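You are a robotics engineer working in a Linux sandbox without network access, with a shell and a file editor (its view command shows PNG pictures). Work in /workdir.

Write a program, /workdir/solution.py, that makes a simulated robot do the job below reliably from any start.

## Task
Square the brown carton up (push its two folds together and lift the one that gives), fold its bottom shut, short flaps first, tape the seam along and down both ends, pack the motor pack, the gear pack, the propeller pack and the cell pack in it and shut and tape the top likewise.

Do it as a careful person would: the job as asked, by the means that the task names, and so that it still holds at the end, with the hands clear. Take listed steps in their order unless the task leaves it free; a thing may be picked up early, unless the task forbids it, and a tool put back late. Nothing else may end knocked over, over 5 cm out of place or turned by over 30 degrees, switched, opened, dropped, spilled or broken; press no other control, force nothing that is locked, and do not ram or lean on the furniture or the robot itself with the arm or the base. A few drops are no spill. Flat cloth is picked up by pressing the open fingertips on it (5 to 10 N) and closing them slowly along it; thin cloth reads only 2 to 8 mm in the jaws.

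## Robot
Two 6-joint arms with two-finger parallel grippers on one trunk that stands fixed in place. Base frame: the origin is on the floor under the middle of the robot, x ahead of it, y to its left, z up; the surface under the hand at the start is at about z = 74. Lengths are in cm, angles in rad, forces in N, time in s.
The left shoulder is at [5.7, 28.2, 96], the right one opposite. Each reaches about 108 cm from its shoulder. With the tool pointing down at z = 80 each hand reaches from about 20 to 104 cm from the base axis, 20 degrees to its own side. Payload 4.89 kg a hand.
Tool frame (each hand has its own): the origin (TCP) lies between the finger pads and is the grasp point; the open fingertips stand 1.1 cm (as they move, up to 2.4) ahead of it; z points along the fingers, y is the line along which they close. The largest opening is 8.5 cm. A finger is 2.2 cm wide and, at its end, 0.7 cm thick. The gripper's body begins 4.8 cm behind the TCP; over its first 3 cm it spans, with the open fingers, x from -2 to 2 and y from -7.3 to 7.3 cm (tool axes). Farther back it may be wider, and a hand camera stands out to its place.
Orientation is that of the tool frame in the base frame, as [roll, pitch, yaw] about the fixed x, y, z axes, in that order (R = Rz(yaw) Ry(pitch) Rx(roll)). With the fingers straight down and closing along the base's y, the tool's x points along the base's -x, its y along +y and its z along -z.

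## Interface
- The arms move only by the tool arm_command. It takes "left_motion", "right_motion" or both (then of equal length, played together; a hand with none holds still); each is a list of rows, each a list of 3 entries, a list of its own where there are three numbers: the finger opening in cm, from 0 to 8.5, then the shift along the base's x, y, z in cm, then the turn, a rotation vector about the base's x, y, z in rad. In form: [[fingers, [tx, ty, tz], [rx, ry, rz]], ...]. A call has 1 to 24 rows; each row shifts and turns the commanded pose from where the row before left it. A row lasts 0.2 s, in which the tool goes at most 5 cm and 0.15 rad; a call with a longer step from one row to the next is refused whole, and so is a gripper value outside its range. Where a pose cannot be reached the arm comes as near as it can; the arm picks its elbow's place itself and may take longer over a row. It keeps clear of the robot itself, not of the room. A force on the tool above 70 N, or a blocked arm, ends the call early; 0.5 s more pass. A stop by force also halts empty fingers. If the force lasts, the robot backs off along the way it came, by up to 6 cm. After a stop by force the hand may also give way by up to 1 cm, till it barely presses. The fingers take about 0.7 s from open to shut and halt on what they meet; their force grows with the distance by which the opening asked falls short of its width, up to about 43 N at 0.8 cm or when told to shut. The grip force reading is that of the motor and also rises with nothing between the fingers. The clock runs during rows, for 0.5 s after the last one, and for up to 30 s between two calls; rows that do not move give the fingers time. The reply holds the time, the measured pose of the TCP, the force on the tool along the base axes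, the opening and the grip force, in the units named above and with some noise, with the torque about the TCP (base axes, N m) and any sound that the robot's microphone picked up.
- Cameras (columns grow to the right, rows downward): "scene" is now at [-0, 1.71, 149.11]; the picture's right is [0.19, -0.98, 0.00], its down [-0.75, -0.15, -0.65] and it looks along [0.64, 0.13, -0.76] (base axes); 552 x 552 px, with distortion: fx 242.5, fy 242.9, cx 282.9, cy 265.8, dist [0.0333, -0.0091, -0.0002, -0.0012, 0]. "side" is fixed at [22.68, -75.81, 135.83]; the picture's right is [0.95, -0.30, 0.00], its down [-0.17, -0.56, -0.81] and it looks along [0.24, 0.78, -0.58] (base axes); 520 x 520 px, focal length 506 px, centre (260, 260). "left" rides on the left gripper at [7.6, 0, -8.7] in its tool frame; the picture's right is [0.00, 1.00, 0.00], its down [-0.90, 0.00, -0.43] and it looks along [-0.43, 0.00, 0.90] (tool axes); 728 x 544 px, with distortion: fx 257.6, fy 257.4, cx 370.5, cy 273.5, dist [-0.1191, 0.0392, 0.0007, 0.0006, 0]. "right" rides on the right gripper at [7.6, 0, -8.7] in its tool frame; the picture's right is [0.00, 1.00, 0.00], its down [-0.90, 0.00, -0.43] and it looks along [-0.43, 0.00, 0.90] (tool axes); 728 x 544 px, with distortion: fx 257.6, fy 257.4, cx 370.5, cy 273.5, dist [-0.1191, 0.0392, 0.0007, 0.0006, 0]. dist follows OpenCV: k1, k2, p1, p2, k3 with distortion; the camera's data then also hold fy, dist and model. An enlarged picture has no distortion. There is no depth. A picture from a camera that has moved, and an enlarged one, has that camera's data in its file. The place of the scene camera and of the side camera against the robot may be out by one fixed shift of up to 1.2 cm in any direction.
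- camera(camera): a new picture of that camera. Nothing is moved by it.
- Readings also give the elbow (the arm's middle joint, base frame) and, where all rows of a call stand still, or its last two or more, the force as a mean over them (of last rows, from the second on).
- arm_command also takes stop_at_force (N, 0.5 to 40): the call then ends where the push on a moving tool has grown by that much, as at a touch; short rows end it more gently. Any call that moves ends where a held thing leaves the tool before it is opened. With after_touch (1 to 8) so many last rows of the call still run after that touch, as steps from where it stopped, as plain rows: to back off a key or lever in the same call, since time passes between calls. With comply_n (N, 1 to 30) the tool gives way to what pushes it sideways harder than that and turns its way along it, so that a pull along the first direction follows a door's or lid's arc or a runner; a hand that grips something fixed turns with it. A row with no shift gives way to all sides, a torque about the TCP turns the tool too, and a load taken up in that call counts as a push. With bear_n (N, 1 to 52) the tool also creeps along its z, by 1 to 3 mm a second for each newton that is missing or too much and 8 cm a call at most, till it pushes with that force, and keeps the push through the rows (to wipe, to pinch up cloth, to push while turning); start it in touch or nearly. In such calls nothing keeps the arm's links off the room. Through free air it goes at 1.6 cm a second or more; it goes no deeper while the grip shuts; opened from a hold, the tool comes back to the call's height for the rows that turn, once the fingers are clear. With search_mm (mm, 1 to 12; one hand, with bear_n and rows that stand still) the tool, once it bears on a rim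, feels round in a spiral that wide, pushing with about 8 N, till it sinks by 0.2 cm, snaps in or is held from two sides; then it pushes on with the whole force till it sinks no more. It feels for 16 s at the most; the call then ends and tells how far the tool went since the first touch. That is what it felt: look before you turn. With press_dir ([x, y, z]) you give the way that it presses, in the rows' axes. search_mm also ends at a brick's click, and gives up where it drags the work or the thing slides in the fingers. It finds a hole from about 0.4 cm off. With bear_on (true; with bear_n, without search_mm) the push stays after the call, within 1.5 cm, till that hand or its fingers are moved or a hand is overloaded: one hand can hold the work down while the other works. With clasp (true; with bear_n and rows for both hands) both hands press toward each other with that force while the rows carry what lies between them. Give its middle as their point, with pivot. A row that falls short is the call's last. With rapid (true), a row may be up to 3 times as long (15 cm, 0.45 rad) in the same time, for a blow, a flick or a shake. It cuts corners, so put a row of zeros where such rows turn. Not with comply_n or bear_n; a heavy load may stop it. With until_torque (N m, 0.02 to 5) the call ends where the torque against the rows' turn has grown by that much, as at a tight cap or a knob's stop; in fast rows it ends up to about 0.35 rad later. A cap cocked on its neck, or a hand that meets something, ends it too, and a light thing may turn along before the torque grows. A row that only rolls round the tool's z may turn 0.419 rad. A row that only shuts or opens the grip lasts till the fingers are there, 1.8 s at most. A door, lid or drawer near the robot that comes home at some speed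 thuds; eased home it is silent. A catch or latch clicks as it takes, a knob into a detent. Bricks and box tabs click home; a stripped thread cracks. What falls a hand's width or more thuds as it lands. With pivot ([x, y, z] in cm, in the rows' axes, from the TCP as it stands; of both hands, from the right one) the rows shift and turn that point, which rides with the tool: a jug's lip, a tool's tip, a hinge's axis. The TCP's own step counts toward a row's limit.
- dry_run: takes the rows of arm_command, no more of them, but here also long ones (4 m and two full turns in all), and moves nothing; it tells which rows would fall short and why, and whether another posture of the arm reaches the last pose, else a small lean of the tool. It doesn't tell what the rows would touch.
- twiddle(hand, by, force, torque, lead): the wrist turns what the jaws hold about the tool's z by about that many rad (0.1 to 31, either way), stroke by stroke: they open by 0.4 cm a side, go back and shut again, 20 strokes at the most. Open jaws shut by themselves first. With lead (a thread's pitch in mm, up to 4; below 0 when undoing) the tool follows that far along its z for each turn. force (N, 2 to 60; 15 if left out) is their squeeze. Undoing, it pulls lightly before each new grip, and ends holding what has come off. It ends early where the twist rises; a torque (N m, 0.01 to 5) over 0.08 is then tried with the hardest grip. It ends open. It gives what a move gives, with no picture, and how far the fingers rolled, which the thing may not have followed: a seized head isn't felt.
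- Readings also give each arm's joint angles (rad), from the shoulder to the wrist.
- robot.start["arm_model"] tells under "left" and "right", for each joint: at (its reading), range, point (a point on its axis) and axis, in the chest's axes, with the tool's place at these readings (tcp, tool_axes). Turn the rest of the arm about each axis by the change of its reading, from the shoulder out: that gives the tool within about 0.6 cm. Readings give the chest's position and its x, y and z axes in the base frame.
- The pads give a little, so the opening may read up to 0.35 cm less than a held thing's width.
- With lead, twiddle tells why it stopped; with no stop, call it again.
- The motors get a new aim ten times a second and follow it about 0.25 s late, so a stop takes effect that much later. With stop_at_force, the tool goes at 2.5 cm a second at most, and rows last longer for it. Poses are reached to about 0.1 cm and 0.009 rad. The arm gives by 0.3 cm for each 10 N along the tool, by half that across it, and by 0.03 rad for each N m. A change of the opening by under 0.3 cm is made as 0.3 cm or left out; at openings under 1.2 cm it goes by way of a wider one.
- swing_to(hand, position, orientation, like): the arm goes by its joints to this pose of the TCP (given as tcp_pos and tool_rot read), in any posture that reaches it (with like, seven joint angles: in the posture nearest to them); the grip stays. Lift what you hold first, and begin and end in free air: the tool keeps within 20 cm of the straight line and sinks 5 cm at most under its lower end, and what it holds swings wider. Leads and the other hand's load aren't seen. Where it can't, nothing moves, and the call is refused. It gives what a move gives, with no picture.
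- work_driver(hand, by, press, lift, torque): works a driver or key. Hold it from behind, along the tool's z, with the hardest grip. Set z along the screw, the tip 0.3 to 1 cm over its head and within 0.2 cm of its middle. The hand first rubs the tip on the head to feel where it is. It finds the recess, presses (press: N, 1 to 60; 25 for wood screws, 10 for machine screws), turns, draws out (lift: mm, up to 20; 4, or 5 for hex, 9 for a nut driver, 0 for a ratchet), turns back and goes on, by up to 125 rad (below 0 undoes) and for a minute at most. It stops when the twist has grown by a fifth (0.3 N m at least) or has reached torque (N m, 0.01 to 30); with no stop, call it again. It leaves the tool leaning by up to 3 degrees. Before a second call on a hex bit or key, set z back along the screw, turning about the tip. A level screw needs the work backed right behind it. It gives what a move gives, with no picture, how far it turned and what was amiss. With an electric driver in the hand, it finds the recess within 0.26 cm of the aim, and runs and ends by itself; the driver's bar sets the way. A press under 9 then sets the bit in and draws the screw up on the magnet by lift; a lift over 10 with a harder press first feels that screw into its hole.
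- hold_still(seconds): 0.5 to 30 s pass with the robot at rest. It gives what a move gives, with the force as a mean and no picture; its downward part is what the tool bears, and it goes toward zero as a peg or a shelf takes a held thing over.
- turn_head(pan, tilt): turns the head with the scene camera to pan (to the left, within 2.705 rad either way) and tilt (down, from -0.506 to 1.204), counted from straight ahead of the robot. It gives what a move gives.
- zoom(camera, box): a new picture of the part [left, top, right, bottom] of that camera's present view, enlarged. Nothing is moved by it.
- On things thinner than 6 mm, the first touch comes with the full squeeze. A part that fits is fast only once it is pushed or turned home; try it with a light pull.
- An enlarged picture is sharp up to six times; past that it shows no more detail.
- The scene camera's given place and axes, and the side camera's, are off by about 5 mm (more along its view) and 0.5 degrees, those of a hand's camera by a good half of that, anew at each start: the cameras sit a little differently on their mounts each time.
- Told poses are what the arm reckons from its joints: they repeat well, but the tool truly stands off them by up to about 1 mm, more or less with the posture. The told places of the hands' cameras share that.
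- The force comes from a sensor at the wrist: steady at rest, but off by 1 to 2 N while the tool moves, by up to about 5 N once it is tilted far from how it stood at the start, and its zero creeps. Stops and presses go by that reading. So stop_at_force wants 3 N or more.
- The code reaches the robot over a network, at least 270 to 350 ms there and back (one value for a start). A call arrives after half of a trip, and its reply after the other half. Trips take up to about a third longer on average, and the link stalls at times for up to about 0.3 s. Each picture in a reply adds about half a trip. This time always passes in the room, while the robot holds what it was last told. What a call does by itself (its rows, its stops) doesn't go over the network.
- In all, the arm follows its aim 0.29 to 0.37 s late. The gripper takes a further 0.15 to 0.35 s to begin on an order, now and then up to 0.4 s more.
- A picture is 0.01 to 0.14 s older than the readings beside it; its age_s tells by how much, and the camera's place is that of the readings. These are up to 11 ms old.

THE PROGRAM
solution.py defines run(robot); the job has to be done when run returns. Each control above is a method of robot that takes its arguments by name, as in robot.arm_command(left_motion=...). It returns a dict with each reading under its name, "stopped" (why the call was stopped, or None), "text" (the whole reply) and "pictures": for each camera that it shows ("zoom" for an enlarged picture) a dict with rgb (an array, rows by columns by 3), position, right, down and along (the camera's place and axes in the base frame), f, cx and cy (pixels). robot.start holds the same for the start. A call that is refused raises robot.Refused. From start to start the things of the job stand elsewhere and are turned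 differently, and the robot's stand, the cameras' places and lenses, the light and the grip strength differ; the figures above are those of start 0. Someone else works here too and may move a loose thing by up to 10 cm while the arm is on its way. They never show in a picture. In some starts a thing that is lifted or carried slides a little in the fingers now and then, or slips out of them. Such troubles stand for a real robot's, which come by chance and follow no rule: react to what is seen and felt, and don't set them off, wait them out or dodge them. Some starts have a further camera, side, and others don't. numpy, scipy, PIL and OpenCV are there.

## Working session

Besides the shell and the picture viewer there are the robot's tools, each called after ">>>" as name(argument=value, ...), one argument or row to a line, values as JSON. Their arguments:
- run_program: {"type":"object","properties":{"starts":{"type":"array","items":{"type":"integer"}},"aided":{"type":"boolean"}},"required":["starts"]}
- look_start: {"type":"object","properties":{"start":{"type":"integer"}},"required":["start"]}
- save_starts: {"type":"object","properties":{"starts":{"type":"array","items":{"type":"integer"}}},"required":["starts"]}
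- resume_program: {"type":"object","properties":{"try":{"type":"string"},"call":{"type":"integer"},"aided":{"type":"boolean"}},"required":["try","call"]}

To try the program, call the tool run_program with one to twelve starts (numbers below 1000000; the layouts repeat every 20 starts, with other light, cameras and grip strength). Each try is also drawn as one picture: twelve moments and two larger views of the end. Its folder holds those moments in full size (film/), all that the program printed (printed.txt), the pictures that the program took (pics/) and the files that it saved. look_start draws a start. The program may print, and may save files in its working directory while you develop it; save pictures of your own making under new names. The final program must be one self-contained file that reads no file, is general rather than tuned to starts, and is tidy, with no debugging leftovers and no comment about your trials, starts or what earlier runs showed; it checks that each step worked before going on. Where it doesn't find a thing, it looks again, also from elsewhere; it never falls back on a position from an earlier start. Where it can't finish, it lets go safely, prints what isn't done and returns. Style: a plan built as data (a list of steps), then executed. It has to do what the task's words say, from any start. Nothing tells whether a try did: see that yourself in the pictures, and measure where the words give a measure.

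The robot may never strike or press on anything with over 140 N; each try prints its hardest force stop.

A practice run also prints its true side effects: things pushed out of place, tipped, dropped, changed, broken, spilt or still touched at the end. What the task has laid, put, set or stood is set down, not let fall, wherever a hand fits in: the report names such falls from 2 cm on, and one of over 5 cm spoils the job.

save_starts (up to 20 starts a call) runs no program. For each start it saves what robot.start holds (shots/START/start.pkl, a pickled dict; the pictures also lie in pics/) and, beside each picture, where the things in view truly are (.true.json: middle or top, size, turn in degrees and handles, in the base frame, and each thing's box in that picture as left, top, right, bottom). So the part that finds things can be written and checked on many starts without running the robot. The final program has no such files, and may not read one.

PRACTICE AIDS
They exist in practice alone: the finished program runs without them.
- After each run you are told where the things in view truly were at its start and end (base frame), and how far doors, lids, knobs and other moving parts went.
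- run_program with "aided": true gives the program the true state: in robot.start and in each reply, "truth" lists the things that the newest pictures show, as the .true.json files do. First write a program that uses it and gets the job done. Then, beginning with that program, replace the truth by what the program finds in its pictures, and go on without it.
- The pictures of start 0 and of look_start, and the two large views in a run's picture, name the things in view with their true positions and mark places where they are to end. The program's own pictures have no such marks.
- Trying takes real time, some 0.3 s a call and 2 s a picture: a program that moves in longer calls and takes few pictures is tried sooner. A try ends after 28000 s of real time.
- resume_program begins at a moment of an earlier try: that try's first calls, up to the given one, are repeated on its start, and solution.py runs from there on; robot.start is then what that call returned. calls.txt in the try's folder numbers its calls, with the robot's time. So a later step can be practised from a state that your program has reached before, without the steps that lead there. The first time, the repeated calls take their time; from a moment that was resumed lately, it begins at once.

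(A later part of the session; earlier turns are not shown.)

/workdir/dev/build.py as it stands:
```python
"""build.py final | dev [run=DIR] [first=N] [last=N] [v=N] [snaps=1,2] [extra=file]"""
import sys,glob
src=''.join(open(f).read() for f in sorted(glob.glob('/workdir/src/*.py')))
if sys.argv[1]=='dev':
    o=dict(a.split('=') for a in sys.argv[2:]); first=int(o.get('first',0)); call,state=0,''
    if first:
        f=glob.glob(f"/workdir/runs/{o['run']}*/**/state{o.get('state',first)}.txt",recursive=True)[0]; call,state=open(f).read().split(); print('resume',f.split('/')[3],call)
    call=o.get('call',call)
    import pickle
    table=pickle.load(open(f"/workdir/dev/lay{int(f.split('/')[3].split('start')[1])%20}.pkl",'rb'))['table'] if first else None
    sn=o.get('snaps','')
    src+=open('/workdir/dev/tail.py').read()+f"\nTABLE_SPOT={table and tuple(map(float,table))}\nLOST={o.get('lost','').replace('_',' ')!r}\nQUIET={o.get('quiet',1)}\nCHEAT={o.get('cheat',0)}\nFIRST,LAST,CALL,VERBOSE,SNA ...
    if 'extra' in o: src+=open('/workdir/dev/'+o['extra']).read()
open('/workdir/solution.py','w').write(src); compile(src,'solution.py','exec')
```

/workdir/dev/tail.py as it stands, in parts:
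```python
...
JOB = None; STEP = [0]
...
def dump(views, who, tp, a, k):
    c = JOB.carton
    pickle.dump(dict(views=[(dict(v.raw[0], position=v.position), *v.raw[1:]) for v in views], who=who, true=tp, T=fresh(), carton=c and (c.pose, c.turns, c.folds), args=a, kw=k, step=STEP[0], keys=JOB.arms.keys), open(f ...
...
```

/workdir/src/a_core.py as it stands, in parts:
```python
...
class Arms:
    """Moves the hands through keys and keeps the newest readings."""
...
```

```bash
cd /workdir && cat src/a_core.py
```

```text
"""Square up a flat carton, tape its bottom shut, pack it, and tape its top shut.

Lengths are in cm and forces in N, in the robot's base frame. Angles are in degrees, those
of the joints in rad. A pose is a 4 x 4 matrix. A key is a hand's pose with its finger
opening. A leg gives keys to one hand or to both, which then pass them together.
"""
import math
from contextlib import suppress

import cv2
import numpy as np
from scipy.spatial.transform import Rotation

HANDS = ("left", "right")
X, Y, Z = np.eye(3)
TABLE, TABLE_SIZE = 74.0, (81, 142)


class Failure(Exception):
    """A step did not work."""


class Slip(Failure):
    """What a hand held has left its fingers."""


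# ------------------------------------------------------------------ geometry

def sin(degrees):
    return math.sin(math.radians(degrees))


def cos(degrees):
    return math.cos(math.radians(degrees))


def vec(*values):
    return np.array(values, float)


def unit(v):
    return v / np.linalg.norm(v, axis=-1, keepdims=True)


def dot(a, b):
    return (a * b).sum(-1)


def cross(a, b):
    return a[..., [1, 2, 0]] * b[..., [2, 0, 1]] - a[..., [2, 0, 1]] * b[..., [1, 2, 0]]


def shift(x=0.0, y=0.0, z=0.0):
    pose = np.eye(4)
    pose[:3, 3] = x, y, z
    return pose


def spin(axis, degrees):
    """The pose that is turned about "x", "y" or "z"."""
    i, j = {"x": (1, 2), "y": (2, 0), "z": (0, 1)}[axis]
    pose = np.eye(4)
    pose[i, i] = pose[j, j] = cos(degrees)
    pose[j, i], pose[i, j] = sin(degrees), -sin(degrees)
    return pose


def place(x, y, yaw):
    """A level pose on the table."""
    return shift(x, y, TABLE) @ spin("z", yaw)


def yaw_of(pose):
    return math.degrees(math.atan2(pose[1, 0], pose[0, 0]))


def spot_of(pose):
    return vec(pose[0, 3], pose[1, 3], yaw_of(pose))


def carried(pose, points):
    return points @ pose[:3, :3].T + pose[:3, 3]


def difference(start, end):
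    """The shift and the rotation vector that lead from one pose to another."""
    return end[:3, 3] - start[:3, 3], Rotation.from_matrix(end[:3, :3] @ start[:3, :3].T).as_rotvec()


def moved(pose, by, turn):
    result = shift(*(pose[:3, 3] + by))
    result[:3, :3] = Rotation.from_rotvec(turn).as_matrix() @ pose[:3, :3]
    return result


def apart(pose, other, radius):
    """How far points at that radius move between two poses."""
    by, turn = difference(pose, other)
    return np.linalg.norm(by) + radius * np.linalg.norm(turn)


def about(point, turn):
    """The same turn, about that point."""
    return shift(*point) @ turn @ shift(*-np.asarray(point))


def raised(key, height):
    return shift(z=height) @ key[0], key[1]


def backed(key, distance):
    return key[0] @ shift(z=-distance), key[1]


def finger_reach(opening):
    """How far the fingertips stand ahead of the TCP."""
    return math.sqrt(5.7 ** 2 - (opening / 2 - 0.5) ** 2) - 3.28


def leaning(bearing, lean):
    """Fingers down, with the camera toward the bearing and the hand leaning that way."""
    return spin("z", bearing) @ spin("y", lean) @ spin("x", 180)


def touching(frame, point, attitude, opening, x=0.0, y=0.0):
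    """The key that puts the spot (x, y) of the fingertips on a point given in the frame."""
    return frame @ shift(*point) @ attitude @ shift(-x, -y, -finger_reach(opening)), opening


# ------------------------------------------------------------------ the arms' model

SIDE = {"left": -1, "right": 1}
UPPER_ARM, FOREARM, OFFSET, WRIST, TOOL = 42.5, 39.2, 13.4, 10.0, 24.2
JOINT_LOW = vec(-2.9, -0.7, 0.25, -1.05, 0.3, -2.95)
JOINT_HIGH = vec(2.9, 1.9, 2.75, 4.6, 2.84, 2.95)


def shoulder(hand):
    return vec(6, -42 * SIDE[hand], 96)


def arm_plane(hand, pan):
    """The level direction in which the arm points, and the one to which its links stand off."""
    ahead = np.stack([np.cos(pan), np.sin(pan), 0 * pan], -1)
    return ahead, SIDE[hand] * cross(Z, ahead)


def joints_for(hand, poses):
    """Joint angles for tool poses; the elbow's angle goes below zero out of reach."""
    side, x, z = SIDE[hand], poses[:, :3, 0], poses[:, :3, 2]
    wrist = poses[:, :3, 3] - TOOL * z - shoulder(hand)
    pan = np.arctan2(wrist[:, 1], wrist[:, 0])
    pan -= side * np.arcsin(np.minimum(1, OFFSET / np.hypot(wrist[:, 0], wrist[:, 1])))
    ahead, aside = arm_plane(hand, pan)
    link = unit(side * cross(z, aside))
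    out, up = dot(wrist - WRIST * link, ahead), (wrist - WRIST * link)[:, 2]
    stretch = (out ** 2 + up ** 2 - UPPER_ARM ** 2 - FOREARM ** 2) / (2 * UPPER_ARM * FOREARM)
    elbow = np.arccos(np.clip(stretch, -1, 1)) - np.maximum(0, stretch - 1)
    lift = np.arctan2(out, up) - np.arctan2(FOREARM * np.sin(elbow), UPPER_ARM + FOREARM * np.cos(elbow))
    pitch = (lift + elbow + np.arctan2(link[:, 2], dot(link, ahead)) + 1.34) % (2 * np.pi) - 1.34
    roll = side * np.arctan2(dot(cross(-link, x), z), dot(-link, x))
    return np.stack([side * pan, lift, elbow, pitch, np.arccos(np.clip(dot(z, aside), -1, 1)), roll], -1)


def skeleton(hand, joints):
    """The tool poses at these joint angles, and the arm's links as (from, to, radius, balls)."""
    side = SIDE[hand]
    pan, lift, elbow, pitch, bend, roll = joints.T[:, :, None]
    ahead, aside = arm_plane(hand, side * pan[:, 0])
    base = shoulder(hand) + 0 * ahead
    middle = base + UPPER_ARM * (ahead * np.sin(lift) + Z * np.cos(lift))
    end = middle + FOREARM * (ahead * np.sin(lift + elbow) + Z * np.cos(lift + elbow))
    link = ahead * np.cos(pitch - lift - elbow) + Z * np.sin(pitch - lift - elbow)
    wrist = end + OFFSET * aside + WRIST * link
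    z = aside * np.cos(bend) + side * cross(aside, link) * np.sin(bend)
    x = -link * np.cos(roll) - side * cross(z, link) * np.sin(roll)
    poses = np.tile(np.eye(4), (len(joints), 1, 1))
    poses[:, :3] = np.stack([x, cross(z, x), z, wrist + TOOL * z], -1)
    links = [(base - 12 * Z, base + 2 * Z, 8.0, 3),
             (base + 14 * aside, middle + 14 * aside, 6.0, 8),
             (middle + 2 * aside, end + aside, 4.5, 8),
             (end - aside, end + OFFSET * aside, 4.5, 3),
             (wrist - 5 * link, wrist, 4.5, 2),
             (wrist + 4 * z, wrist + 15.5 * z, 4.2, 4)]
    return poses, links


UPPER_BALLS = 11
WRIST_BALLS = 19
SHYNESS = np.repeat([3.6, 1.2, 1.6, 1.0], [11, 8, 3, 2])    # how far the robot keeps its other parts off these balls
HAND_BALLS = np.array([[8.3, 0, -9.8, 2.3], [-3.4, 0, -10, 2.3], [0, 5.2, -8.5, 1.8], [0, -5.2, -8.5, 1.8],
                       [0, 1.3, -4, 1.5], [0, -1.3, -4, 1.5], [0, 0.3, 0.3, 1.1], [0, -0.3, 0.3, 1.1]])
FINGER_SIGNS = vec(0, 0, 0, 0, 1, -1, 1, -1)
NO_LOAD = np.zeros((0, 4))


def balls_of(hand, joints, openings, load):
    """Centres and radii of balls that cover the arm, its hand and what the hand holds."""
    poses, links = skeleton(hand, joints)
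    centres = [a[:, None] + (b - a)[:, None] * np.linspace(0, 1, n)[:, None] for a, b, _, n in links]
    radii = [np.full(n, radius) for _, _, radius, n in links]
    local = np.tile(np.vstack([HAND_BALLS, load])[:, :3], (len(joints), 1, 1))
    local[:, :len(HAND_BALLS), 1] += np.outer(openings / 2, FINGER_SIGNS)
    centres.append(local @ poses[:, :3, :3].transpose(0, 2, 1) + poses[:, None, :3, 3])
    return np.concatenate(centres, 1), np.concatenate(radii + [HAND_BALLS[:, 3], load[:, 3]])


def gaps(centres, radii, other_centres, other_radii):
    """For each moment, the least gap between two sets of balls."""
    square = (dot(centres, centres)[:, :, None] + dot(other_centres, other_centres)[:, None]
              - 2 * centres @ other_centres.transpose(0, 2, 1))
    return (np.sqrt(np.abs(square)) - radii[:, None] - other_radii).min((1, 2))


# ------------------------------------------------------------------ room to move

def solid(frame, faces):
    """A convex body, from its faces (outward normal, a point on it) in a frame."""
    normals = unit(np.array([normal for normal, _ in faces], float)) @ frame[:3, :3].T
    return normals, dot(normals, carried(frame, np.array([point for _, point in faces], float)))


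def block(frame, length, width, height, depth=100):
    return solid(frame, [(s * axis, s * axis * size / 2) for s in (1, -1) for axis, size in ((X, length), (Y, width))]
                 + [(Z, Z * height), (-Z, -Z * depth)])


def container(frame, length, width, height, point):
    """Its walls for a point that lies between them, else its whole bulk."""
    if distance_to([block(frame, length, width, 100)], point) > 0:
        return [block(frame, length, width, height)]
    return [solid(frame, [(-s * axis, s * axis * (size / 2 - 0.5)), (Z, Z * height)])
            for s in (1, -1) for axis, size in ((X, length), (Y, width))]


def distance_to(bodies, points):
    return np.min([(points @ normals.T - offsets).max(-1) for normals, offsets in bodies], 0)


ROBOT_BODY = [block(shift(0, 0, 0), 34, 130, 80), block(shift(-4, 0, 0), 20, 16, 160)]


def clearance(joints, openings, loads, bodies, hands=HANDS):
    """For each kind of limit and each moment, the arms' room; a rad of a joint counts as 20 cm."""
    room, shy = [], {}
    for hand in HANDS:
        centres, radii = balls_of(hand, joints[hand], openings[hand], loads[hand])
        shy[hand] = centres, radii + np.pad(SHYNESS, (0, len(radii) - len(SHYNESS)))
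        if hand in hands:
            lower, radii = centres[:, WRIST_BALLS:], radii[WRIST_BALLS:]
            room += [20 * np.minimum(joints[hand] - JOINT_LOW, JOINT_HIGH - joints[hand]).min(1),
                     gaps(lower, radii, centres[:, :UPPER_BALLS], shy[hand][1][:UPPER_BALLS]),
                     (distance_to(bodies + ROBOT_BODY, lower) - radii).min(1),
                     (lower[:, radii > 1.2, 2] - radii[radii > 1.2] - TABLE).min(1) + 1.5]
    room.append(gaps(*shy["left"], *shy["right"]))
    return np.array(room)


def moments(legs, keys):
    """Both hands' keys at each key of the legs; a hand without keys stays where it is."""
    keys, track = dict(keys), {hand: [] for hand in HANDS}
    for leg in legs:
        for i in range(max(map(len, leg.values()))):
            keys.update({hand: way[min(i, len(way) - 1)] for hand, way in leg.items()})
            for hand in HANDS:
                track[hand].append(keys[hand])
    return track


def room_along(legs, keys, bodies, loads=None):
    """The room along legs that begin from the keys, for each kind of limit; the last is between the arms."""
    track = moments(legs, keys)
    joints = {hand: np.unwrap(joints_for(hand, np.array([pose for pose, _ in track[hand]])), axis=0) for hand in HANDS}
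    openings = {hand: np.array([opening for _, opening in track[hand]], float) for hand in HANDS}
    loads = {hand: (loads or {}).get(hand, NO_LOAD) for hand in HANDS}
    moving = [hand for hand in HANDS if any(hand in leg for leg in legs)]
    return clearance(joints, openings, loads, bodies, moving).min(1)


def merit(room):
    """Scarce room weighs heavily, plenty of it hardly counts."""
    return -np.log(np.exp(-np.maximum(room, -50) / 1.5).sum() + 0.02) * 1.5


def search(room_of, usual, spread, rounds=8, batch=40):
    """Settings near the usual ones that leave the most room, and the least room they leave."""
    rng = np.random.default_rng(0)
    usual, spread = np.array(usual, float), np.array(spread, float)
    tried, middle, width = [], usual, spread
    for _ in range(rounds):
        for settings in [middle, *(middle + width * rng.normal(size=(batch, len(usual))))]:
            settings = np.clip(settings, usual - 2 * spread, usual + 2 * spread)
            room = room_of(*settings)
            tried.append((merit(room) - 0.1 * (((settings - usual) / spread) ** 2).sum(), room.min(), settings))
        tried.sort(key=lambda entry: -entry[0])
        best = np.array([settings for _, _, settings in tried[:8]])
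        middle, width = best.mean(0), best.std(0) * 1.2 + 0.04 * spread
    return tried[0][2], tried[0][1]


# ------------------------------------------------------------------ moving

class Arms:
    """Moves the hands through keys and keeps the newest readings."""

    def __init__(self, robot):
        self.robot, self.reading, self.sounds = robot, robot.start, []
        self.keys = {hand: (self.pose(hand), min(8.5, max(0.0, self.width(hand)))) for hand in HANDS}
        self.loads = {hand: NO_LOAD for hand in HANDS}

    def pose(self, hand):
        pose = shift(*self.reading[hand + "_tcp_pos"])
        pose[:3, :3] = Rotation.from_euler("xyz", self.reading[hand + "_tool_rot"]).as_matrix()
        return pose

    def width(self, hand):
        return self.reading[hand + "_gripper_width"]

    def force(self, hand):
        return np.array(self.reading[hand + "_wrist_force"], float)

    def holds(self, hand):
        return len(self.loads[hand]) > 0

    def take(self, reading):
        self.reading = reading
        for line in reading["text"].splitlines():
            if line.startswith("heard:"):
                self.sounds += line[6:].replace(",", " ").split()

    def resume_from_reading(self, hands):
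        for hand in hands:
            self.keys[hand] = self.pose(hand), self.keys[hand][1]

    def rows_for(self, leg, step, turn):
        """The leg cut into keys that lie at most a step and a turn apart."""
        rows, last = {hand: [] for hand in leg}, {hand: self.keys[hand] for hand in leg}
        for i in range(max(map(len, leg.values()))):
            goal = {hand: way[min(i, len(way) - 1)] for hand, way in leg.items()}
            ways = {hand: difference(last[hand][0], goal[hand][0]) for hand in leg}
            count = max(1, *(math.ceil(max(np.linalg.norm(by) / step, np.linalg.norm(twist) / turn) - 1e-6)
                             for by, twist in ways.values()))
            for hand, (by, twist) in ways.items():
                rows[hand] += [(moved(last[hand][0], by * k / count, twist * k / count), goal[hand][1])
                               for k in range(1, count + 1)]
            last = goal
        return rows

    def follow(self, leg, step=3.0, turn=0.12, **options):
        """Plays a leg in straight lines. Tells whether it was stopped by a touch that was asked for."""
        rows = self.rows_for(leg, step, turn)
        done, total, repeated = 0, len(rows[next(iter(leg))]), []
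        while done < total:
            motions = {}
            for hand in leg:
                motions[hand + "_motion"] = motion = []
                for key in rows[hand][done:done + 24]:
                    by, twist = difference(self.keys[hand][0], key[0])
                    by, twist = by / max(1, np.linalg.norm(by) / 4.99), twist / max(1, np.linalg.norm(twist) / 0.149)
                    motion.append([float(key[1]), by.tolist(), twist.tolist()])
                    self.keys[hand] = moved(self.keys[hand][0], by, twist), key[1]
            self.take(self.robot.arm_command(**motions, **options))
            stopped = self.reading["stopped"]
            if stopped:
                self.resume_from_reading(HANDS)
            for hand in leg:
                if self.holds(hand) and self.width(hand) < self.keys[hand][1] + 0.15:
                    self.loads[hand] = NO_LOAD
                    raise Slip(f"what the {hand} hand held has slipped out")
            if not stopped:
                done += 24
            elif "left the tool" in stopped:
                row = done + int(stopped.split()[3]) - 1
                done = row + (repeated.count(row) > 1)
                repeated.append(row)
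            elif "stop_at_force" in options:
                return True
            else:
                raise Failure("a move was " + stopped)
        for hand in leg:
            by, twist = difference(self.keys[hand][0], self.pose(hand))
            if np.linalg.norm(by) > 2.0 or np.linalg.norm(twist) > 0.15:
                self.resume_from_reading(leg)
                raise Failure(f"the {hand} hand fell short of its way")
        return False

    def follow_gently(self, leg, step, force=25):
        if self.follow(leg, step, stop_at_force=force):
            raise Failure("a hand met something hard")

    def grip(self, hand, opening):
        self.follow({hand: [(self.keys[hand][0], opening)]})

    def release(self, hand, opening):
        self.loads[hand] = NO_LOAD
        self.grip(hand, opening)

    def press(self, hand, force, unloaded, least=2.5):
        """Lowers or lifts a hand till it bears down with about this force, or with the least on what gives way."""
        for _ in range(6):
            missing = force - (self.force(hand) - unloaded)[2]
            if abs(missing) < 1.2:
                return
            self.follow({hand: [raised(self.keys[hand], -np.clip(missing / 30, -0.3, 0.3))]})
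        if force - missing < least:
            raise Failure(f"the {hand} hand found nothing to press on")

    def room_on(self, stops, openings, bodies, hands):
        """The joint angles along straight ways from stop to stop, and the room at each of them."""
        counts = [int(max(np.abs(stops[hand][i + 1] - stops[hand][i]).max() for hand in HANDS) / 0.06) + 1
                  for i in range(len(stops["left"]) - 1)]
        joints = {hand: np.vstack([np.linspace(a, b, n + 1)[1:] for a, b, n in zip(way, way[1:], counts)])
                  for hand, way in stops.items()}
        openings = {hand: np.full(sum(counts), openings[hand]) for hand in HANDS}
        return joints, clearance(joints, openings, self.loads, bodies, hands).min(0)

    def travel(self, goals, bodies, step=4.5, turn=0.14):
        """Takes hands through free air to their goal keys, by a detour where one is needed."""
        rng = np.random.default_rng(1)
        ends = {hand: joints_for(hand, np.array([self.keys[hand][0], goals.get(hand, self.keys[hand])[0]]))
                for hand in HANDS}
        if any(ends[hand][1, 2] < 0.05 for hand in goals):
            raise Failure("the place is out of reach")
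        openings = {hand: goals.get(hand, self.keys[hand])[1] for hand in HANDS}
        at_ends = clearance(ends, {hand: np.full(2, openings[hand]) for hand in HANDS},
                            self.loads, bodies, goals).min(0)
        best = None
        for attempt in range(600):
            stops = {hand: list(ends[hand]) for hand in HANDS}
            for share in () if attempt == 0 else (0.5,) if attempt < 120 else (0.2, 0.8):
                for hand in HANDS:
                    via = ends[hand][0] + (ends[hand][1] - ends[hand][0]) * (share + rng.uniform(-0.2, 0.2))
                    detour = rng.normal([0, -0.15, 0, 0, 0, 0], 0.2) * rng.uniform(0.2, 1 + attempt / 300)
                    stops[hand].insert(-1, via + detour * (hand in goals))
            joints, room = self.room_on(stops, openings, bodies, goals)
            gone = np.arange(len(room))
            wanted = np.minimum(3.0, np.minimum(at_ends[0] + 0.25 * gone, at_ends[1] + 0.25 * gone[::-1]) - 0.3)
            cost = len(room) + 40 * max(0, (wanted - room).max())
            if (room > np.minimum(wanted, 0.7)).all() and (best is None or cost < best[0]):
                best = cost, joints, cost == len(room)
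            if best and (attempt == 0 and best[2] or attempt in (119, 299)):
                break
        if best is None:
            raise Failure("no free way for the arms")
        self.follow({hand: [(pose, openings[hand]) for pose in skeleton(hand, best[1][hand])[0]] for hand in goals},
                    step, turn)
        self.resume_from_reading(goals)
```

```bash
cd /workdir && python3 dev/build.py dev last=14 v=1
```

```text
(no output)
```

>>> run_program(
  starts=[423],
)

```text
start 423: the program ran to its end; ended at 319 s after 129 calls; force stops 0; side effects: kit gun is still touched; picture: runs/100_start423/film.png
truly, at the start (base frame, cm): brown carton middle [50.4, -13.5, 74.2], turned -82.0 degrees; motor pack middle [58.8, 16.2, 75.9], turned -164.0 degrees; brown carton inside top [46.5, -14.1, 81.8], turned -82.0 degrees; gear pack middle [56.3, 24.9, 75.7], turned -164.0 degrees; propeller pack middle [47.3, 12.9, 75.6], turned -164.0 degrees; cell pack middle [44.8, 21.6, 76.0], turned -164.0 degrees; brown carton back top flap middle [60.9, -27.1, 75.1], turned to 0.0 degrees (shut 90.0, open 0.0); brown carton back wall middle [52.6, -28.4, 75.1], turned to 178.0 degrees (shut 90.0, open 0.0); brown carton right top flap middle [61.0, -30.2, 74.4], turned to -0.0 degrees (shut 90.0, open 0.0); brown carton right wall middle [53.1, -31.4, 74.4], turned to 2.0 degrees (shut 90.0, open 0.0); brown carton front top flap middle [58.7, -12.3, 74.2], turned to 0.0 degrees (shut 90.0, open 0.0); brown carton back bottom flap middle [44.4, -29.6, 75.1], turned to 0.0 degrees (shut 90.0, open 0.0); brown carton left top flap middle [57.9, -9.4, 74.8], turned to 0.0 degrees (shut 90.0, open 0.0); brown carton left wall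 middle [50.0, -10.5, 74.8], turned to 2.0 degrees (shut 90.0, open 0.0); brown carton right bottom flap middle [45.2, -32.5, 74.4], turned to -0.0 degrees (shut 90.0, open 0.0); brown carton front bottom flap middle [42.2, -14.8, 74.2], turned to 0.0 degrees (shut 90.0, open 0.0)
truly, at the end (base frame, cm): brown carton middle [44.8, -15.6, 86.1], turned -123.0 degrees; motor pack middle [58.8, 16.2, 75.9], turned -164.0 degrees; brown carton inside top [51.3, -19.8, 90.1], turned -123.0 degrees; gear pack middle [56.3, 24.9, 75.7], turned -164.0 degrees; propeller pack middle [47.3, 12.9, 75.6], turned -164.0 degrees; cell pack middle [44.8, 21.6, 76.0], turned -164.0 degrees; blue tape gun middle [40.5, -36.7, 109.3], turned 54.0 degrees; brown carton front bottom flap middle [48.0, -17.7, 90.7], turned to 90.3 degrees (shut 90.0, open 0.0); brown carton right bottom flap middle [47.4, -25.9, 90.3], turned to 90.0 degrees (shut 90.0, open 0.0); brown carton left bottom flap middle [54.7, -14.3, 90.3], turned to 90.0 degrees (shut 90.0, open 0.0); brown carton back bottom flap middle [54.1, -22.5, 90.7], turned to 90.3 degrees (shut 90.0, open 0.0); brown carton right wall middle [45.2, -29.0, 86.1], turned to 87.6 degrees (shut 90.0, open 0.0); brown carton left wall middle [57.0, -11.2, 86.1], turned to 87.6 degrees (shut 90.0, open 0.0); brown carton back wall middle [57.3, -24.6, 86.1], turned to 92.4 degrees (shut 90.0, open 0.0); brown carton front top flap middle [45.0, -15.7, 77.8], turned to 1.9 degrees (shut 90.0, open 0.0); brown carton right top flap middle [45.2, -29.0, 78.2], turned to -0.0 degrees (shut 90.0, open 0.0)
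truly, parts that move: brown carton back top flap turns from 90 (shut) to 0 (open) degrees: 0 at the start, 0 to 9.1 on the way, 7.2 at the end; brown carton back wall turns from 90 (shut) to 0 (open) degrees: 178 at the start, 45 to 178 on the way, 92.4 at the end; brown carton right top flap turns from 90 (shut) to 0 (open) degrees: -0 at the start, -0 to -0 on the way, -0 at the end; brown carton right wall turns from 90 (shut) to 0 (open) degrees: 2 at the start, 2 to 135 on the way, 87.6 at the end; brown carton front top flap turns from 90 (shut) to 0 (open) degrees: 0 at the start, -0.5 to 2.1 on the way, 1.9 at the end; brown carton back bottom flap turns from 90 (shut) to 0 (open) degrees: 0 at the start, -14.4 to 90.3 on the way, 90.3 at the end; brown carton left top flap turns from 90 (shut) to 0 (open) degrees: 0 at the start, 0 to 0 on the way, 0 at the end; brown carton left wall turns from 90 (shut) to 0 (open) degrees: 2 at the start, 2 to 135 on the way, 87.6 at the end
4 STOP row 3 (left hand): the held thing left the tool; 
#6 have the carton in its place for the bottom @31 105s
  34 carton 1,0 moved [-0.1 0.1 -0.0] fit 0.63
#7 have the tape gun at hand for the bottom @41 129s
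#8 fold the bottom's short flaps @41 129s
  45 carton 1,0 moved [-0.3 -0.1 0.6] fit 0.46
#9 fold the bottom's long flaps @58 169s
  61 carton 1,1 moved [0.5 -0.2 -2.5] fit 0.49
#10 have the tape gun at hand while holding the bottom @73 208s
#11 see where the bottom's seam lies @73 208s
  75 carton 1,2 moved [0.2 -0.9 -0.4] fit 0.34
#12 take the tape gun for the bottom @75 208s
  78 see_thing tape gun [45.2 -57.7 17.1] fit 0.34
  83 grasp slide 0.7 turn 0.4 fit 0.70 err 
#13 tape the bottom @85 239s
  88 grasp slide 0.0 turn 1.9 fit 0.69 err 
  107 277s hold_flaps:2023 r7 L[-0.0 -0.1 1.1]w6.04 r[-0.5 -1.9 -3.3] STOP row 3 (left hand): the held thing left the tool; 
  127 314s move:1258 r3 l[0.6 -0.5 14.1] R[-4.3 -2.7 -4.4]w2.20 [-12.44  -5.8   49.  ] heard: snap
END @129 318s
```

```bash
cd /workdir && python3 dev/build.py dev run=100_start423 first=10 state=13 call=162 lost=tape_gun last=13 v=1
```

```text
resume 100_start423 85
```

>>> resume_program(
  try="099_start423",
  call=162,
)

```text
start 423: the program ran to its end; ended at 869 s after 104 calls; force stops 0; side effects: kit carton back bottom is still touched; kit carton front bottom is still touched; kit gun is still touched; picture: runs/101_start423/film.png
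truly, at the start (base frame, cm): brown carton middle [50.4, -13.5, 74.2], turned -82.0 degrees; motor pack middle [58.8, 16.2, 75.9], turned -164.0 degrees; brown carton inside top [46.5, -14.1, 81.8], turned -82.0 degrees; gear pack middle [56.3, 24.9, 75.7], turned -164.0 degrees; propeller pack middle [47.3, 12.9, 75.6], turned -164.0 degrees; cell pack middle [44.8, 21.6, 76.0], turned -164.0 degrees; brown carton back top flap middle [60.9, -27.1, 75.1], turned to 0.0 degrees (shut 90.0, open 0.0); brown carton back wall middle [52.6, -28.4, 75.1], turned to 178.0 degrees (shut 90.0, open 0.0); brown carton right top flap middle [61.0, -30.2, 74.4], turned to -0.0 degrees (shut 90.0, open 0.0); brown carton right wall middle [53.1, -31.4, 74.4], turned to 2.0 degrees (shut 90.0, open 0.0); brown carton front top flap middle [58.7, -12.3, 74.2], turned to 0.0 degrees (shut 90.0, open 0.0); brown carton back bottom flap middle [44.4, -29.6, 75.1], turned to 0.0 degrees (shut 90.0, open 0.0); brown carton left top flap middle [57.9, -9.4, 74.8], turned to 0.0 degrees (shut 90.0, open 0.0); brown carton left wall middle [50.0, -10.5, 74.8], turned to 2.0 degrees (shut 90.0, open 0.0); brown carton right bottom flap middle [45.2, -32.5, 74.4], turned to -0.0 degrees (shut 90.0, open 0.0); brown carton front bottom flap middle [42.2, -14.8, 74.2], turned to 0.0 degrees (shut 90.0, open 0.0)
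truly, at the end (base frame, cm): brown carton middle [44.8, -13.2, 86.1], turned -120.0 degrees; motor pack middle [58.8, 16.2, 75.9], turned -164.0 degrees; brown carton inside top [51.5, -17.0, 90.1], turned -120.0 degrees; gear pack middle [56.3, 24.9, 75.7], turned -164.0 degrees; propeller pack middle [47.3, 12.9, 75.6], turned -164.0 degrees; cell pack middle [44.8, 21.6, 76.0], turned -164.0 degrees; brown carton right bottom flap middle [48.1, -23.0, 90.3], turned to 89.8 degrees (shut 90.0, open 0.0); brown carton front bottom flap middle [48.2, -15.1, 90.7], turned to 90.1 degrees (shut 90.0, open 0.0); brown carton back bottom flap middle [54.9, -19.0, 90.7], turned to 90.1 degrees (shut 90.0, open 0.0); brown carton right wall middle [46.2, -26.3, 86.1], turned to 89.7 degrees (shut 90.0, open 0.0); blue tape gun middle [51.2, -53.3, 93.6], turned 28.0 degrees; brown carton back wall middle [58.2, -20.9, 86.1], turned to 90.3 degrees (shut 90.0, open 0.0); brown carton left bottom flap middle [54.9, -11.1, 90.3], turned to 89.8 degrees (shut 90.0, open 0.0); brown carton right top flap middle [46.3, -26.2, 78.1], turned to 1.5 degrees (shut 90.0, open 0.0); brown carton left wall middle [56.8, -7.8, 86.1], turned to 89.7 degrees (shut 90.0, open 0.0); brown carton front top flap middle [44.9, -13.3, 77.8], turned to 1.3 degrees (shut 90.0, open 0.0)
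truly, parts that move: brown carton back top flap turns from 90 (shut) to 0 (open) degrees: 0 at the start, 0 to 8.7 on the way, 4.5 at the end; brown carton back wall turns from 90 (shut) to 0 (open) degrees: 178 at the start, 45 to 178 on the way, 90.3 at the end; brown carton right top flap turns from 90 (shut) to 0 (open) degrees: -0 at the start, -0 to 1.5 on the way, 1.5 at the end; brown carton right wall turns from 90 (shut) to 0 (open) degrees: 2 at the start, 2 to 135 on the way, 89.7 at the end; brown carton front top flap turns from 90 (shut) to 0 (open) degrees: 0 at the start, 0 to 2.2 on the way, 1.3 at the end; brown carton back bottom flap turns from 90 (shut) to 0 (open) degrees: 0 at the start, -13.7 to 90.3 on the way, 90.1 at the end; brown carton left top flap turns from 90 (shut) to 0 (open) degrees: 0 at the start, 0 to 0 on the way, 0 at the end; brown carton left wall turns from 90 (shut) to 0 (open) degrees: 2 at the start, 2 to 135 on the way, 89.7 at the end
 gun views 2 reach 4 [32.0 -22.5 78.9] up [0.1 -0.0 -1.0] fit 0.30
  214 search_for tape gun [32.7 -22.8 -27.8] fit -0.00
  218 see_thing tape gun [31.6 -22.1 -30.6] fit 0.20
  228 750s set_down:tape gun r15 l[0.4 0.2 -0.2] R[-0.6 -0.5 0.1]w2.20 STOP row 6 (right hand): the force on the tool changed
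  231 see_thing tape gun [44.5 -58.6 39.5] fit 0.29
#8 fold the bottom's short flaps @231 754s
  235 carton 1,1.5 moved [1.8 2.7 5.8] fit 0.46
  238 carton 1,1.5 moved [1.9 2.7 6.0] fit 0.43
  238 carton 1,1.5 moved [2.0 2.7 6.0] fit 0.43
  241 carton 1,1.5 moved [0.2 -0.1 0.2] fit 0.42
#9 fold the bottom's long flaps @242 802s
  245 carton 1,1.5 moved [0.4 0.1 -0.3] fit 0.51
#10 have the tape gun at hand while holding the bottom @255 841s
#11 see where the bottom's seam lies @255 841s
  257 carton 1,2 moved [0.3 -0.5 -2.3] fit 0.31
#12 take the tape gun for the bottom @257 841s
  259 see_thing tape gun [44.4 -60.0 42.2] fit 0.31
  264 grasp slide 1.0 turn -1.2 fit 0.56 err 
END @266 869s
```

```bash
cd /workdir && cut -c1-330 runs/101_start423/printed.txt | head -60; python3 dev/build.py final
```

```text
#10 have the tape gun at hand while holding the bottom @162 532s
  164 fallen tape gun views 1 reach 14 [38.8 -29.2 79.6] up [0.0 0.1 -1.0] fit 0.39
  170 fallen tape gun views 2 reach 4 [38.8 -29.2 79.5] up [0.0 0.0 -1.0] fit 0.33
  170 search_for tape gun [36.8 -28.2 -28.4] fit 0.01
  search taping_grasp [ 8. -3. -9.] room -33.4 at 3
  173 see_thing tape gun [39.1 -29.1 -31.4] fit 0.47
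  LAST  177 590s take:tape gun r10 l[-0.6 0.7 5.8] R[0.7 0.5 -0.8]w6.00
  LAST  178 592s take:tape gun r1 l[-0.7 0.8 6.0] R[0.5 1.1 -0.6]w2.20
  LAST  179 595s move_gun:1947 r5 l[-0.3 0.8 6.0] R[-0.9 1.1 -4.3]w2.20
  LAST ready_gun:1963 move_gun:1948 travel:1395 travel:444
  181 snap 
Could not have the tape gun at hand while holding the bottom: no free way for the arms.
#6 have the carton in its place for the bottom @183 602s
  LAST  185 610s set_down:tape gun r24 l[-0.6 0.3 0.8] R[-0.6 2.4 -0.5]w2.20
  LAST  186 615s set_down:tape gun r24 l[-0.3 0.0 1.0] R[0.8 2.5 3.4]w2.20
  LAST  187 616s set_down:tape gun r2 l[-0.2 0.2 0.9] R[1.0 2.4 3.3]w2.20
  LAST ready_carton:1847 empty_hands:1610 set_down:1594 follow:384
  LAST left_joint angles: [0.756, 0.394, 0.0, 1.665, 2.772, 1.337, -0.271] | right_joint angles: [0.579, 0.953, 0.0, 2.67, 4.168, 2.405, -2.271] | right hand out of reach, approached as far as the arm can: row 1 (row 1: the arm would meet the robot's body; short by 0.4 cm and 0.0 rad) | right joints allow a turn about the tool's
  188 snap 
Could not have the carton in its place for the bottom: the right hand fell short of its way.
#6 have the carton in its place for the bottom @190 621s
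  LAST  192 629s set_down:tape gun r24 l[-0.6 0.5 1.1] R[0.0 1.9 -0.6]w2.20
  LAST  193 633s set_down:tape gun r24 l[2.8 -1.0 -1.3] R[-0.5 1.0 -0.5]w2.20
  LAST  194 634s set_down:tape gun r2 l[2.0 -0.5 -0.5] R[-0.4 -0.3 -0.9]w2.20
  LAST ready_carton:1847 empty_hands:1610 set_down:1594 follow:384
  LAST left_joint angles: [0.737, 0.236, 0.0, 1.559, 2.505, 1.321, -0.286] | right_joint angles: [0.574, 0.859, 0.0, 2.697, 4.105, 2.4, -2.267] | right hand out of reach, approached as far as the arm can: row 1 (row 1: the arm would meet the other arm; short by 0.4 cm and 0.0 rad) | right joints allow a turn about the tool's z o
  195 snap 
Could not have the carton in its place for the bottom: the right hand fell short of its way.
#6 have the carton in its place for the bottom @197 639s
  199 643s set_down:tape gun r24 l[0.2 0.4 1.1] R[-1.1 1.0 -4.4]w2.20 STOP row 7 (right hand): the force on the tool changed
#7 have the tape gun at hand for the bottom @201 647s
  search taping_grasp [ 8. -3. -5.] room -15.6 at 3
  204 see_thing tape gun [35.3 -25.7 -27.2] fit -0.06
  208 fallen tape gun views 1 reach 14 [31.9 -22.5 79.1] up [0.1 0.0 -1.0] fit 0.50
  214 fallen tape gun views 2 reach 4 [32.0 -22.5 78.9] up [0.1 -0.0 -1.0] fit 0.30
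  214 search_for tape gun [32.7 -22.8 -27.8] fit -0.00
  218 see_thing tape gun [31.6 -22.1 -30.6] fit 0.20
  228 750s set_down:tape gun r15 l[0.4 0.2 -0.2] R[-0.6 -0.5 0.1]w2.20 STOP row 6 (right hand): the force on the tool changed
  231 see_thing tape gun [44.5 -58.6 39.5] fit 0.29
#8 fold the bottom's short flaps @231 754s
  235 carton 1,1.5 moved [1.8 2.7 5.8] fit 0.46
  238 carton 1,1.5 moved [1.9 2.7 6.0] fit 0.43
  238 carton 1,1.5 moved [2.0 2.7 6.0] fit 0.43
  241 carton 1,1.5 moved [0.2 -0.1 0.2] fit 0.42
#9 fold the bottom's long flaps @242 802s
  245 carton 1,1.5 moved [0.4 0.1 -0.3] fit 0.51
#10 have the tape gun at hand while holding the bottom @255 841s
#11 see where the bottom's seam lies @255 841s
  257 carton 1,2 moved [0.3 -0.5 -2.3] fit 0.31
#12 take the tape gun for the bottom @257 841s
  259 see_thing tape gun [44.4 -60.0 42.2] fit 0.31
  264 grasp slide 1.0 turn -1.2 fit 0.56 err 
END @266 869s
                                                                                                                                                                                                                                                                                                                                          
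```

```bash
cd /workdir && cat > dev/trav.py <<'EOF'

_tr = Arms.travel
def _travel(self, goals, bodies, *a):
    try: return _tr(self, goals, bodies, *a)
    except Failure:
        pickle.dump(dict(keys=self.keys, loads=self.loads, goals=goals, bodies=bodies), open(f'travel{JOB.robot.n}.pkl', 'wb')); raise Stop
Arms.travel = _travel
EOF
python3 dev/build.py dev run=100_start423 first=10 state=13 call=162 lost=tape_gun last=13 v=1 extra=trav.py
```

```text
resume 100_start423 85
```

>>> resume_program(
  try="099_start423",
  call=162,
)

```text
start 423: the program ran to its end; ended at 661 s after 40 calls; force stops 0; side effects: kit carton back bottom is still touched; kit carton front bottom is still touched; kit gun is still touched; picture: runs/102_start423/film.png
truly, at the start (base frame, cm): brown carton middle [50.4, -13.5, 74.2], turned -82.0 degrees; motor pack middle [58.8, 16.2, 75.9], turned -164.0 degrees; brown carton inside top [46.5, -14.1, 81.8], turned -82.0 degrees; gear pack middle [56.3, 24.9, 75.7], turned -164.0 degrees; propeller pack middle [47.3, 12.9, 75.6], turned -164.0 degrees; cell pack middle [44.8, 21.6, 76.0], turned -164.0 degrees; brown carton back top flap middle [60.9, -27.1, 75.1], turned to 0.0 degrees (shut 90.0, open 0.0); brown carton back wall middle [52.6, -28.4, 75.1], turned to 178.0 degrees (shut 90.0, open 0.0); brown carton right top flap middle [61.0, -30.2, 74.4], turned to -0.0 degrees (shut 90.0, open 0.0); brown carton right wall middle [53.1, -31.4, 74.4], turned to 2.0 degrees (shut 90.0, open 0.0); brown carton front top flap middle [58.7, -12.3, 74.2], turned to 0.0 degrees (shut 90.0, open 0.0); brown carton back bottom flap middle [44.4, -29.6, 75.1], turned to 0.0 degrees (shut 90.0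, open 0.0); brown carton left top flap middle [57.9, -9.4, 74.8], turned to 0.0 degrees (shut 90.0, open 0.0); brown carton left wall middle [50.0, -10.5, 74.8], turned to 2.0 degrees (shut 90.0, open 0.0); brown carton right bottom flap middle [45.2, -32.5, 74.4], turned to -0.0 degrees (shut 90.0, open 0.0); brown carton front bottom flap middle [42.2, -14.8, 74.2], turned to 0.0 degrees (shut 90.0, open 0.0)
truly, at the end (base frame, cm): brown carton middle [45.2, -16.7, 86.1], turned -121.0 degrees; motor pack middle [58.8, 16.2, 75.9], turned -164.0 degrees; brown carton inside top [51.8, -20.7, 90.1], turned -121.0 degrees; gear pack middle [56.3, 24.9, 75.7], turned -164.0 degrees; propeller pack middle [47.3, 12.9, 75.6], turned -164.0 degrees; cell pack middle [44.8, 21.6, 76.0], turned -164.0 degrees; brown carton right bottom flap middle [48.2, -26.8, 90.4], turned to 89.3 degrees (shut 90.0, open 0.0); brown carton front bottom flap middle [48.4, -18.6, 91.7], turned to 75.7 degrees (shut 90.0, open 0.0); brown carton back bottom flap middle [55.0, -23.0, 91.5], turned to 78.8 degrees (shut 90.0, open 0.0); blue tape gun middle [68.7, -59.6, 93.2], turned -3.0 degrees; brown carton right wall middle [46.2, -30.0, 86.1], turned to 88.5 degrees (shut 90.0, open 0.0); brown carton left bottom flap middle [55.1, -14.9, 90.4], turned to 89.1 degrees (shut 90.0, open 0.0); brown carton back wall middle [58.2, -24.9, 86.1], turned to 91.5 degrees (shut 90.0, open 0.0); brown carton right top flap middle [46.2, -29.9, 78.2], turned to 1.4 degrees (shut 90.0, open 0.0); brown carton front top flap middle [45.3, -16.8, 77.8], turned to 1.4 degrees (shut 90.0, open 0.0); brown carton back top flap middle [58.1, -24.9, 77.8], turned to 2.0 degrees (shut 90.0, open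 0.0)
truly, parts that move: brown carton back top flap turns from 90 (shut) to 0 (open) degrees: 0 at the start, 0 to 2.5 on the way, 2 at the end; brown carton back wall turns from 90 (shut) to 0 (open) degrees: 178 at the start, 91.5 to 178 on the way, 91.5 at the end; brown carton right top flap turns from 90 (shut) to 0 (open) degrees: -0 at the start, -0 to 1.4 on the way, 1.4 at the end; brown carton right wall turns from 90 (shut) to 0 (open) degrees: 2 at the start, 2 to 88.5 on the way, 88.5 at the end; brown carton front top flap turns from 90 (shut) to 0 (open) degrees: 0 at the start, 0 to 1.7 on the way, 1.4 at the end; brown carton back bottom flap turns from 90 (shut) to 0 (open) degrees: 0 at the start, 0 to 81.1 on the way, 78.8 at the end; brown carton left top flap turns from 90 (shut) to 0 (open) degrees: 0 at the start, 0 to 0 on the way, 0 at the end; brown carton left wall turns from 90 (shut) to 0 (open) degrees: 2 at the start, 2 to 88.4 on the way, 88.4 at the end
#10 have the tape gun at hand while holding the bottom @162 532s
  164 fallen tape gun views 1 reach 14 [38.6 -29.2 79.4] up [0.0 0.1 -1.0] fit 0.38
  170 fallen tape gun views 2 reach 4 [38.9 -29.2 79.5] up [0.0 0.0 -1.0] fit 0.32
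  170 search_for tape gun [36.8 -28.3 -27.9] fit 0.00
  search taping_grasp [  8.  -3. -10.] room -33.4 at 3
  173 see_thing tape gun [39.0 -29.2 -31.3] fit 0.48
  184 616s set_down:tape gun r16 l[0.3 0.7 4.7] R[-0.8 -0.1 -2.8]w2.20 STOP row 11 (right hand): the force on the tool change
  187 see_thing tape gun [58.0 -62.4 11.6] fit 0.30
#11 see where the bottom's seam lies @187 619s
  189 carton 1,2 moved [-1.1 -0.1 5.1] fit 0.38
  192 carton 1,2 moved [-0.8 -0.1 4.6] fit 0.30
#12 take the tape gun for the bottom @192 633s
  195 see_thing tape gun [59.1 -62.1 12.1] fit 0.38
  200 grasp slide 1.0 turn -0.6 fit 0.58 err 
END @202 661s
```

```bash
cd /workdir && python3 dev/build.py final; cat dev/mcgun.py; cat dev/lib0.py | head -40; nproc; grep -n "def gun_laying_keys" -A12 src/c_ways.py; grep -n "def grasps_of" -A25 src/c_ways.py
```

```text
exec(open('/workdir/dev/off.py').read())
import os
class Got(Exception): pass
def one(i,N=25):
    j=job_for(i); f=f'/tmp/places{i}.pkl'
    if os.path.exists(f): j.places=pickle.load(open(f,'rb'))
    else: j.choose_places(); pickle.dump(j.places,open(f,'wb'))
    if 'tray' in j.places: j.things['tray']=j.places['tray']
    j.carton=Carton(j.places['bottom']@CREEP[BOTTOM_UP],1,2); home=j.homes[GUN]=j.things[GUN]; rng=np.random.default_rng(i)
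    cache={}; br=j.best_rest
    def best_rest(g,h):
        k=(g.round(2).tobytes(),h)
        if k not in cache: cache[k]=br(g,h)
        return cache[k]
    j.best_rest=best_rest
    def trav(goals,*a):
        if 'right' in goals: raise Got('drag')
    j.travel=trav
    def take(n,c): raise Got('take')
    j.take=take
    res=[]; look=FALLEN_LOOKS[GUN]; mid=look.points.mean(0)
    while len(res)<N:
        r=rng.choice(4,p=[.35,.15,.4,.1]); s=rng.uniform()**1.5; a=carried(home,mid); b=carried(j.carton.pose,vec(18,0,0))
        xy=(a+(b-a)*s)[:2]+rng.normal(0,8,2); yaw=yaw_of(home)+s*50+rng.normal(0,25+50*s)
        p=place(*xy,yaw)@shift(z=0.2-((look.points-mid)@GUN_RESTS[r][2,:3]).min())@GUN_RESTS[r]@shift(*-mid)
        if r==0: p=lying_flat(GUN,p)
        pts=carried(p,look.points)
        if distance_to([b for k in ('leaflet','tray','table') for b in BODIES[k](j.things[k])]+[j.carton.body()],pts).min()<0.3 or j.table_room(carried(p,mid)[None])<2: continue
        j.things[GUN]=p
        try: j.ready_gun(); o='ok'
        except Got as g: o=str(g)
        except Failure as e: o='FAIL'
        res.append(o)
        if o=='FAIL': print('   ',i,r,carried(p,mid)[:2].round(0),round(yaw),'carton',spot_of(j.carton.pose).round(0),'usable',sum(best_rest(g,False)[1]>0 for g in grasps_of(GUN,p)))
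    print(i,{o:res.count(o) for o in set(res)},flush=True)
for i in map(int,sys.argv[1:]): one(i)
import numpy as np, cv2
from scipy.spatial.transform import Rotation as Rot
from PIL import Image
np.set_printoptions(precision=2,suppress=True,linewidth=200)
H=('left','right')
def V(*a): return np.array(a,float)
X,Y,Z=np.eye(3)
def unit(v): v=np.asarray(v,float); return v/np.linalg.norm(v)
def rot(axis,deg): return Rot.from_rotvec(unit(axis)*np.radians(deg)).as_matrix()
def frame(z,y):
    z=unit(z); y=np.asarray(y,float); y=unit(y-z*(y@z)); return np.column_stack([np.cross(y,z),y,z])
def frame_zx(z,x):
    z=unit(z); x=np.asarray(x,float); x=unit(x-z*(x@z)); return np.column_stack([x,np.cross(z,x),z])
class Bot:
    def __init__(s,robot):
        s.r=robot; s.last=robot.start; s.grip={h:min(8.5,max(0,robot.start[h+'_gripper_width'])) for h in H}
        s.cmd={h:s.pose(h) for h in H}; s.T={}; s.quiet=False
        s.note(robot.start)
    def note(s,r):
        for t in r.get('truth',[]) or []: s.T[t['name'].replace('brown carton ','')]=t
    def pose(s,h):
        return np.array(s.last[h+'_tcp_pos']), Rot.from_euler('xyz',s.last[h+'_tool_rot']).as_matrix()
    def force(s,h): return np.array(s.last[h+'_wrist_force'])
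    def sync(s,h=None):
        for k in ([h] if h else H): s.cmd[k]=s.pose(k)
    def path(s,step=4.,turn=0.14,tag='',**kw):
        ways={h:kw.pop(h) for h in H if h in kw}
        n=max(len(w) for w in ways.values())
        seq={h:[] for h in ways}; cur={h:s.cmd[h] for h in ways}
        for i in range(n):
            seg={}
            m=1
            for h,w in ways.items():
                e=w[min(i,len(w)-1)]
                p=cur[h][0] if e[0] is None else np.asarray(e[0],float)
                R=cur[h][1] if len(e)<2 or e[1] is None else e[1]
                if len(e)>2 and e[2] is not None: s.grip[h]=e[2]
                d=p-cur[h][0]; rv=Rot.from_matrix(R@cur[h][1].T).as_rotvec()
                m=max(m,int(np.ceil(max(np.linalg.norm(d)/step,np.linalg.norm(rv)/turn)-1e-6)))
                seg[h]=(d,rv,cur[h]); cur[h]=(p,R)
2
242:def gun_laying_keys(rest, grasp):
243-    """The keys that bring the gun down right side up, by whichever side it is held.
244-
245-    Held by its edge, it is let go aslant. Held from below, it turns in the fingers while its nose bears on the table.
246-    """
247-    x, y, z = grasp[:3, 2]
248-    if z > 0.2:
249-        pads, turn = carried(grasp, 0.6 * Z), 135 - math.degrees(math.asin(x))
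250-        guns = {share: rest @ about((24.4, 0, 0), spin("y", 55 - 55 * share)) for share in np.linspace(0, 1, 7)}
251-        return [(gun @ about(pads, spin("y", turn * share)) @ grasp, 0.0) for share, gun in guns.items()]
252-    aslant = spin("x", -28 * np.sign(round(y, 1)))
253-    return [(rest @ shift(z=-carried(aslant, FALLEN_LOOKS[GUN].points)[:, 2].min()) @ aslant @ grasp, 0.0)]
254-
271:def grasps_of(name, pose):
272-    """The hand's poses in a thing's frame for taking it by the side that is up."""
273-    if name == GUN:
274-        backs = {0: (0.5, 4), 90: (2.3, 4.5), 180: (6.5,), -90: (2.3, 4.5)}    # these keep clear of its plate
275-        up = {side: (pose @ spin("x", side))[2, 2] for side in backs}
276-        return [gun_grasp(lean, back, side, turn) for side in up if up[side] > 0.6 * max(up.values())
277-                for lean in (-5, 12, 32, 52) for turn in (0, 180) for back in backs[side]]
278-    grasps = []
279-    for turn in sorted(Rotation.create_group("O"), key=lambda turn: pose[2, :3] @ turn.apply(Z))[:4]:
280-        attitude = moved(shift(), 0, turn.as_rotvec())
281-        along, across, height = spans(name, attitude)
282-        if across < 7.6 and along > min(across, height):
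283-            grasps.append(attitude @ shift(z=min(height - 1, 3) - height / 2 - finger_reach(across)))
284-    return grasps
285-
286-
287-def load_of(name, grasp):
288-    """Balls that cover a thing, in the frame of the hand that holds it."""
289-    balls = GUN_BALLS if name == GUN else np.array([[x, 0, 0, 2.4] for x in (-2, 2)])
290-    return np.column_stack([carried(np.linalg.inv(grasp), balls[:, :3]), balls[:, 3]])
291-
292-
293-def gun_bodies(gun):
294-    """Its roll, its nose and its handle."""
295-    roll = [(normal, normal * 5.3) for normal in ring((0, 0, 0), 1, 8)] + [(Z, Z * 5.8), (-Z, -Z * 0.2)]
296-    return [solid(gun @ shift(13.05, 2.65), roll), block(gun @ shift(21, -1.5), 8, 7, 5.6, 0.2),
```

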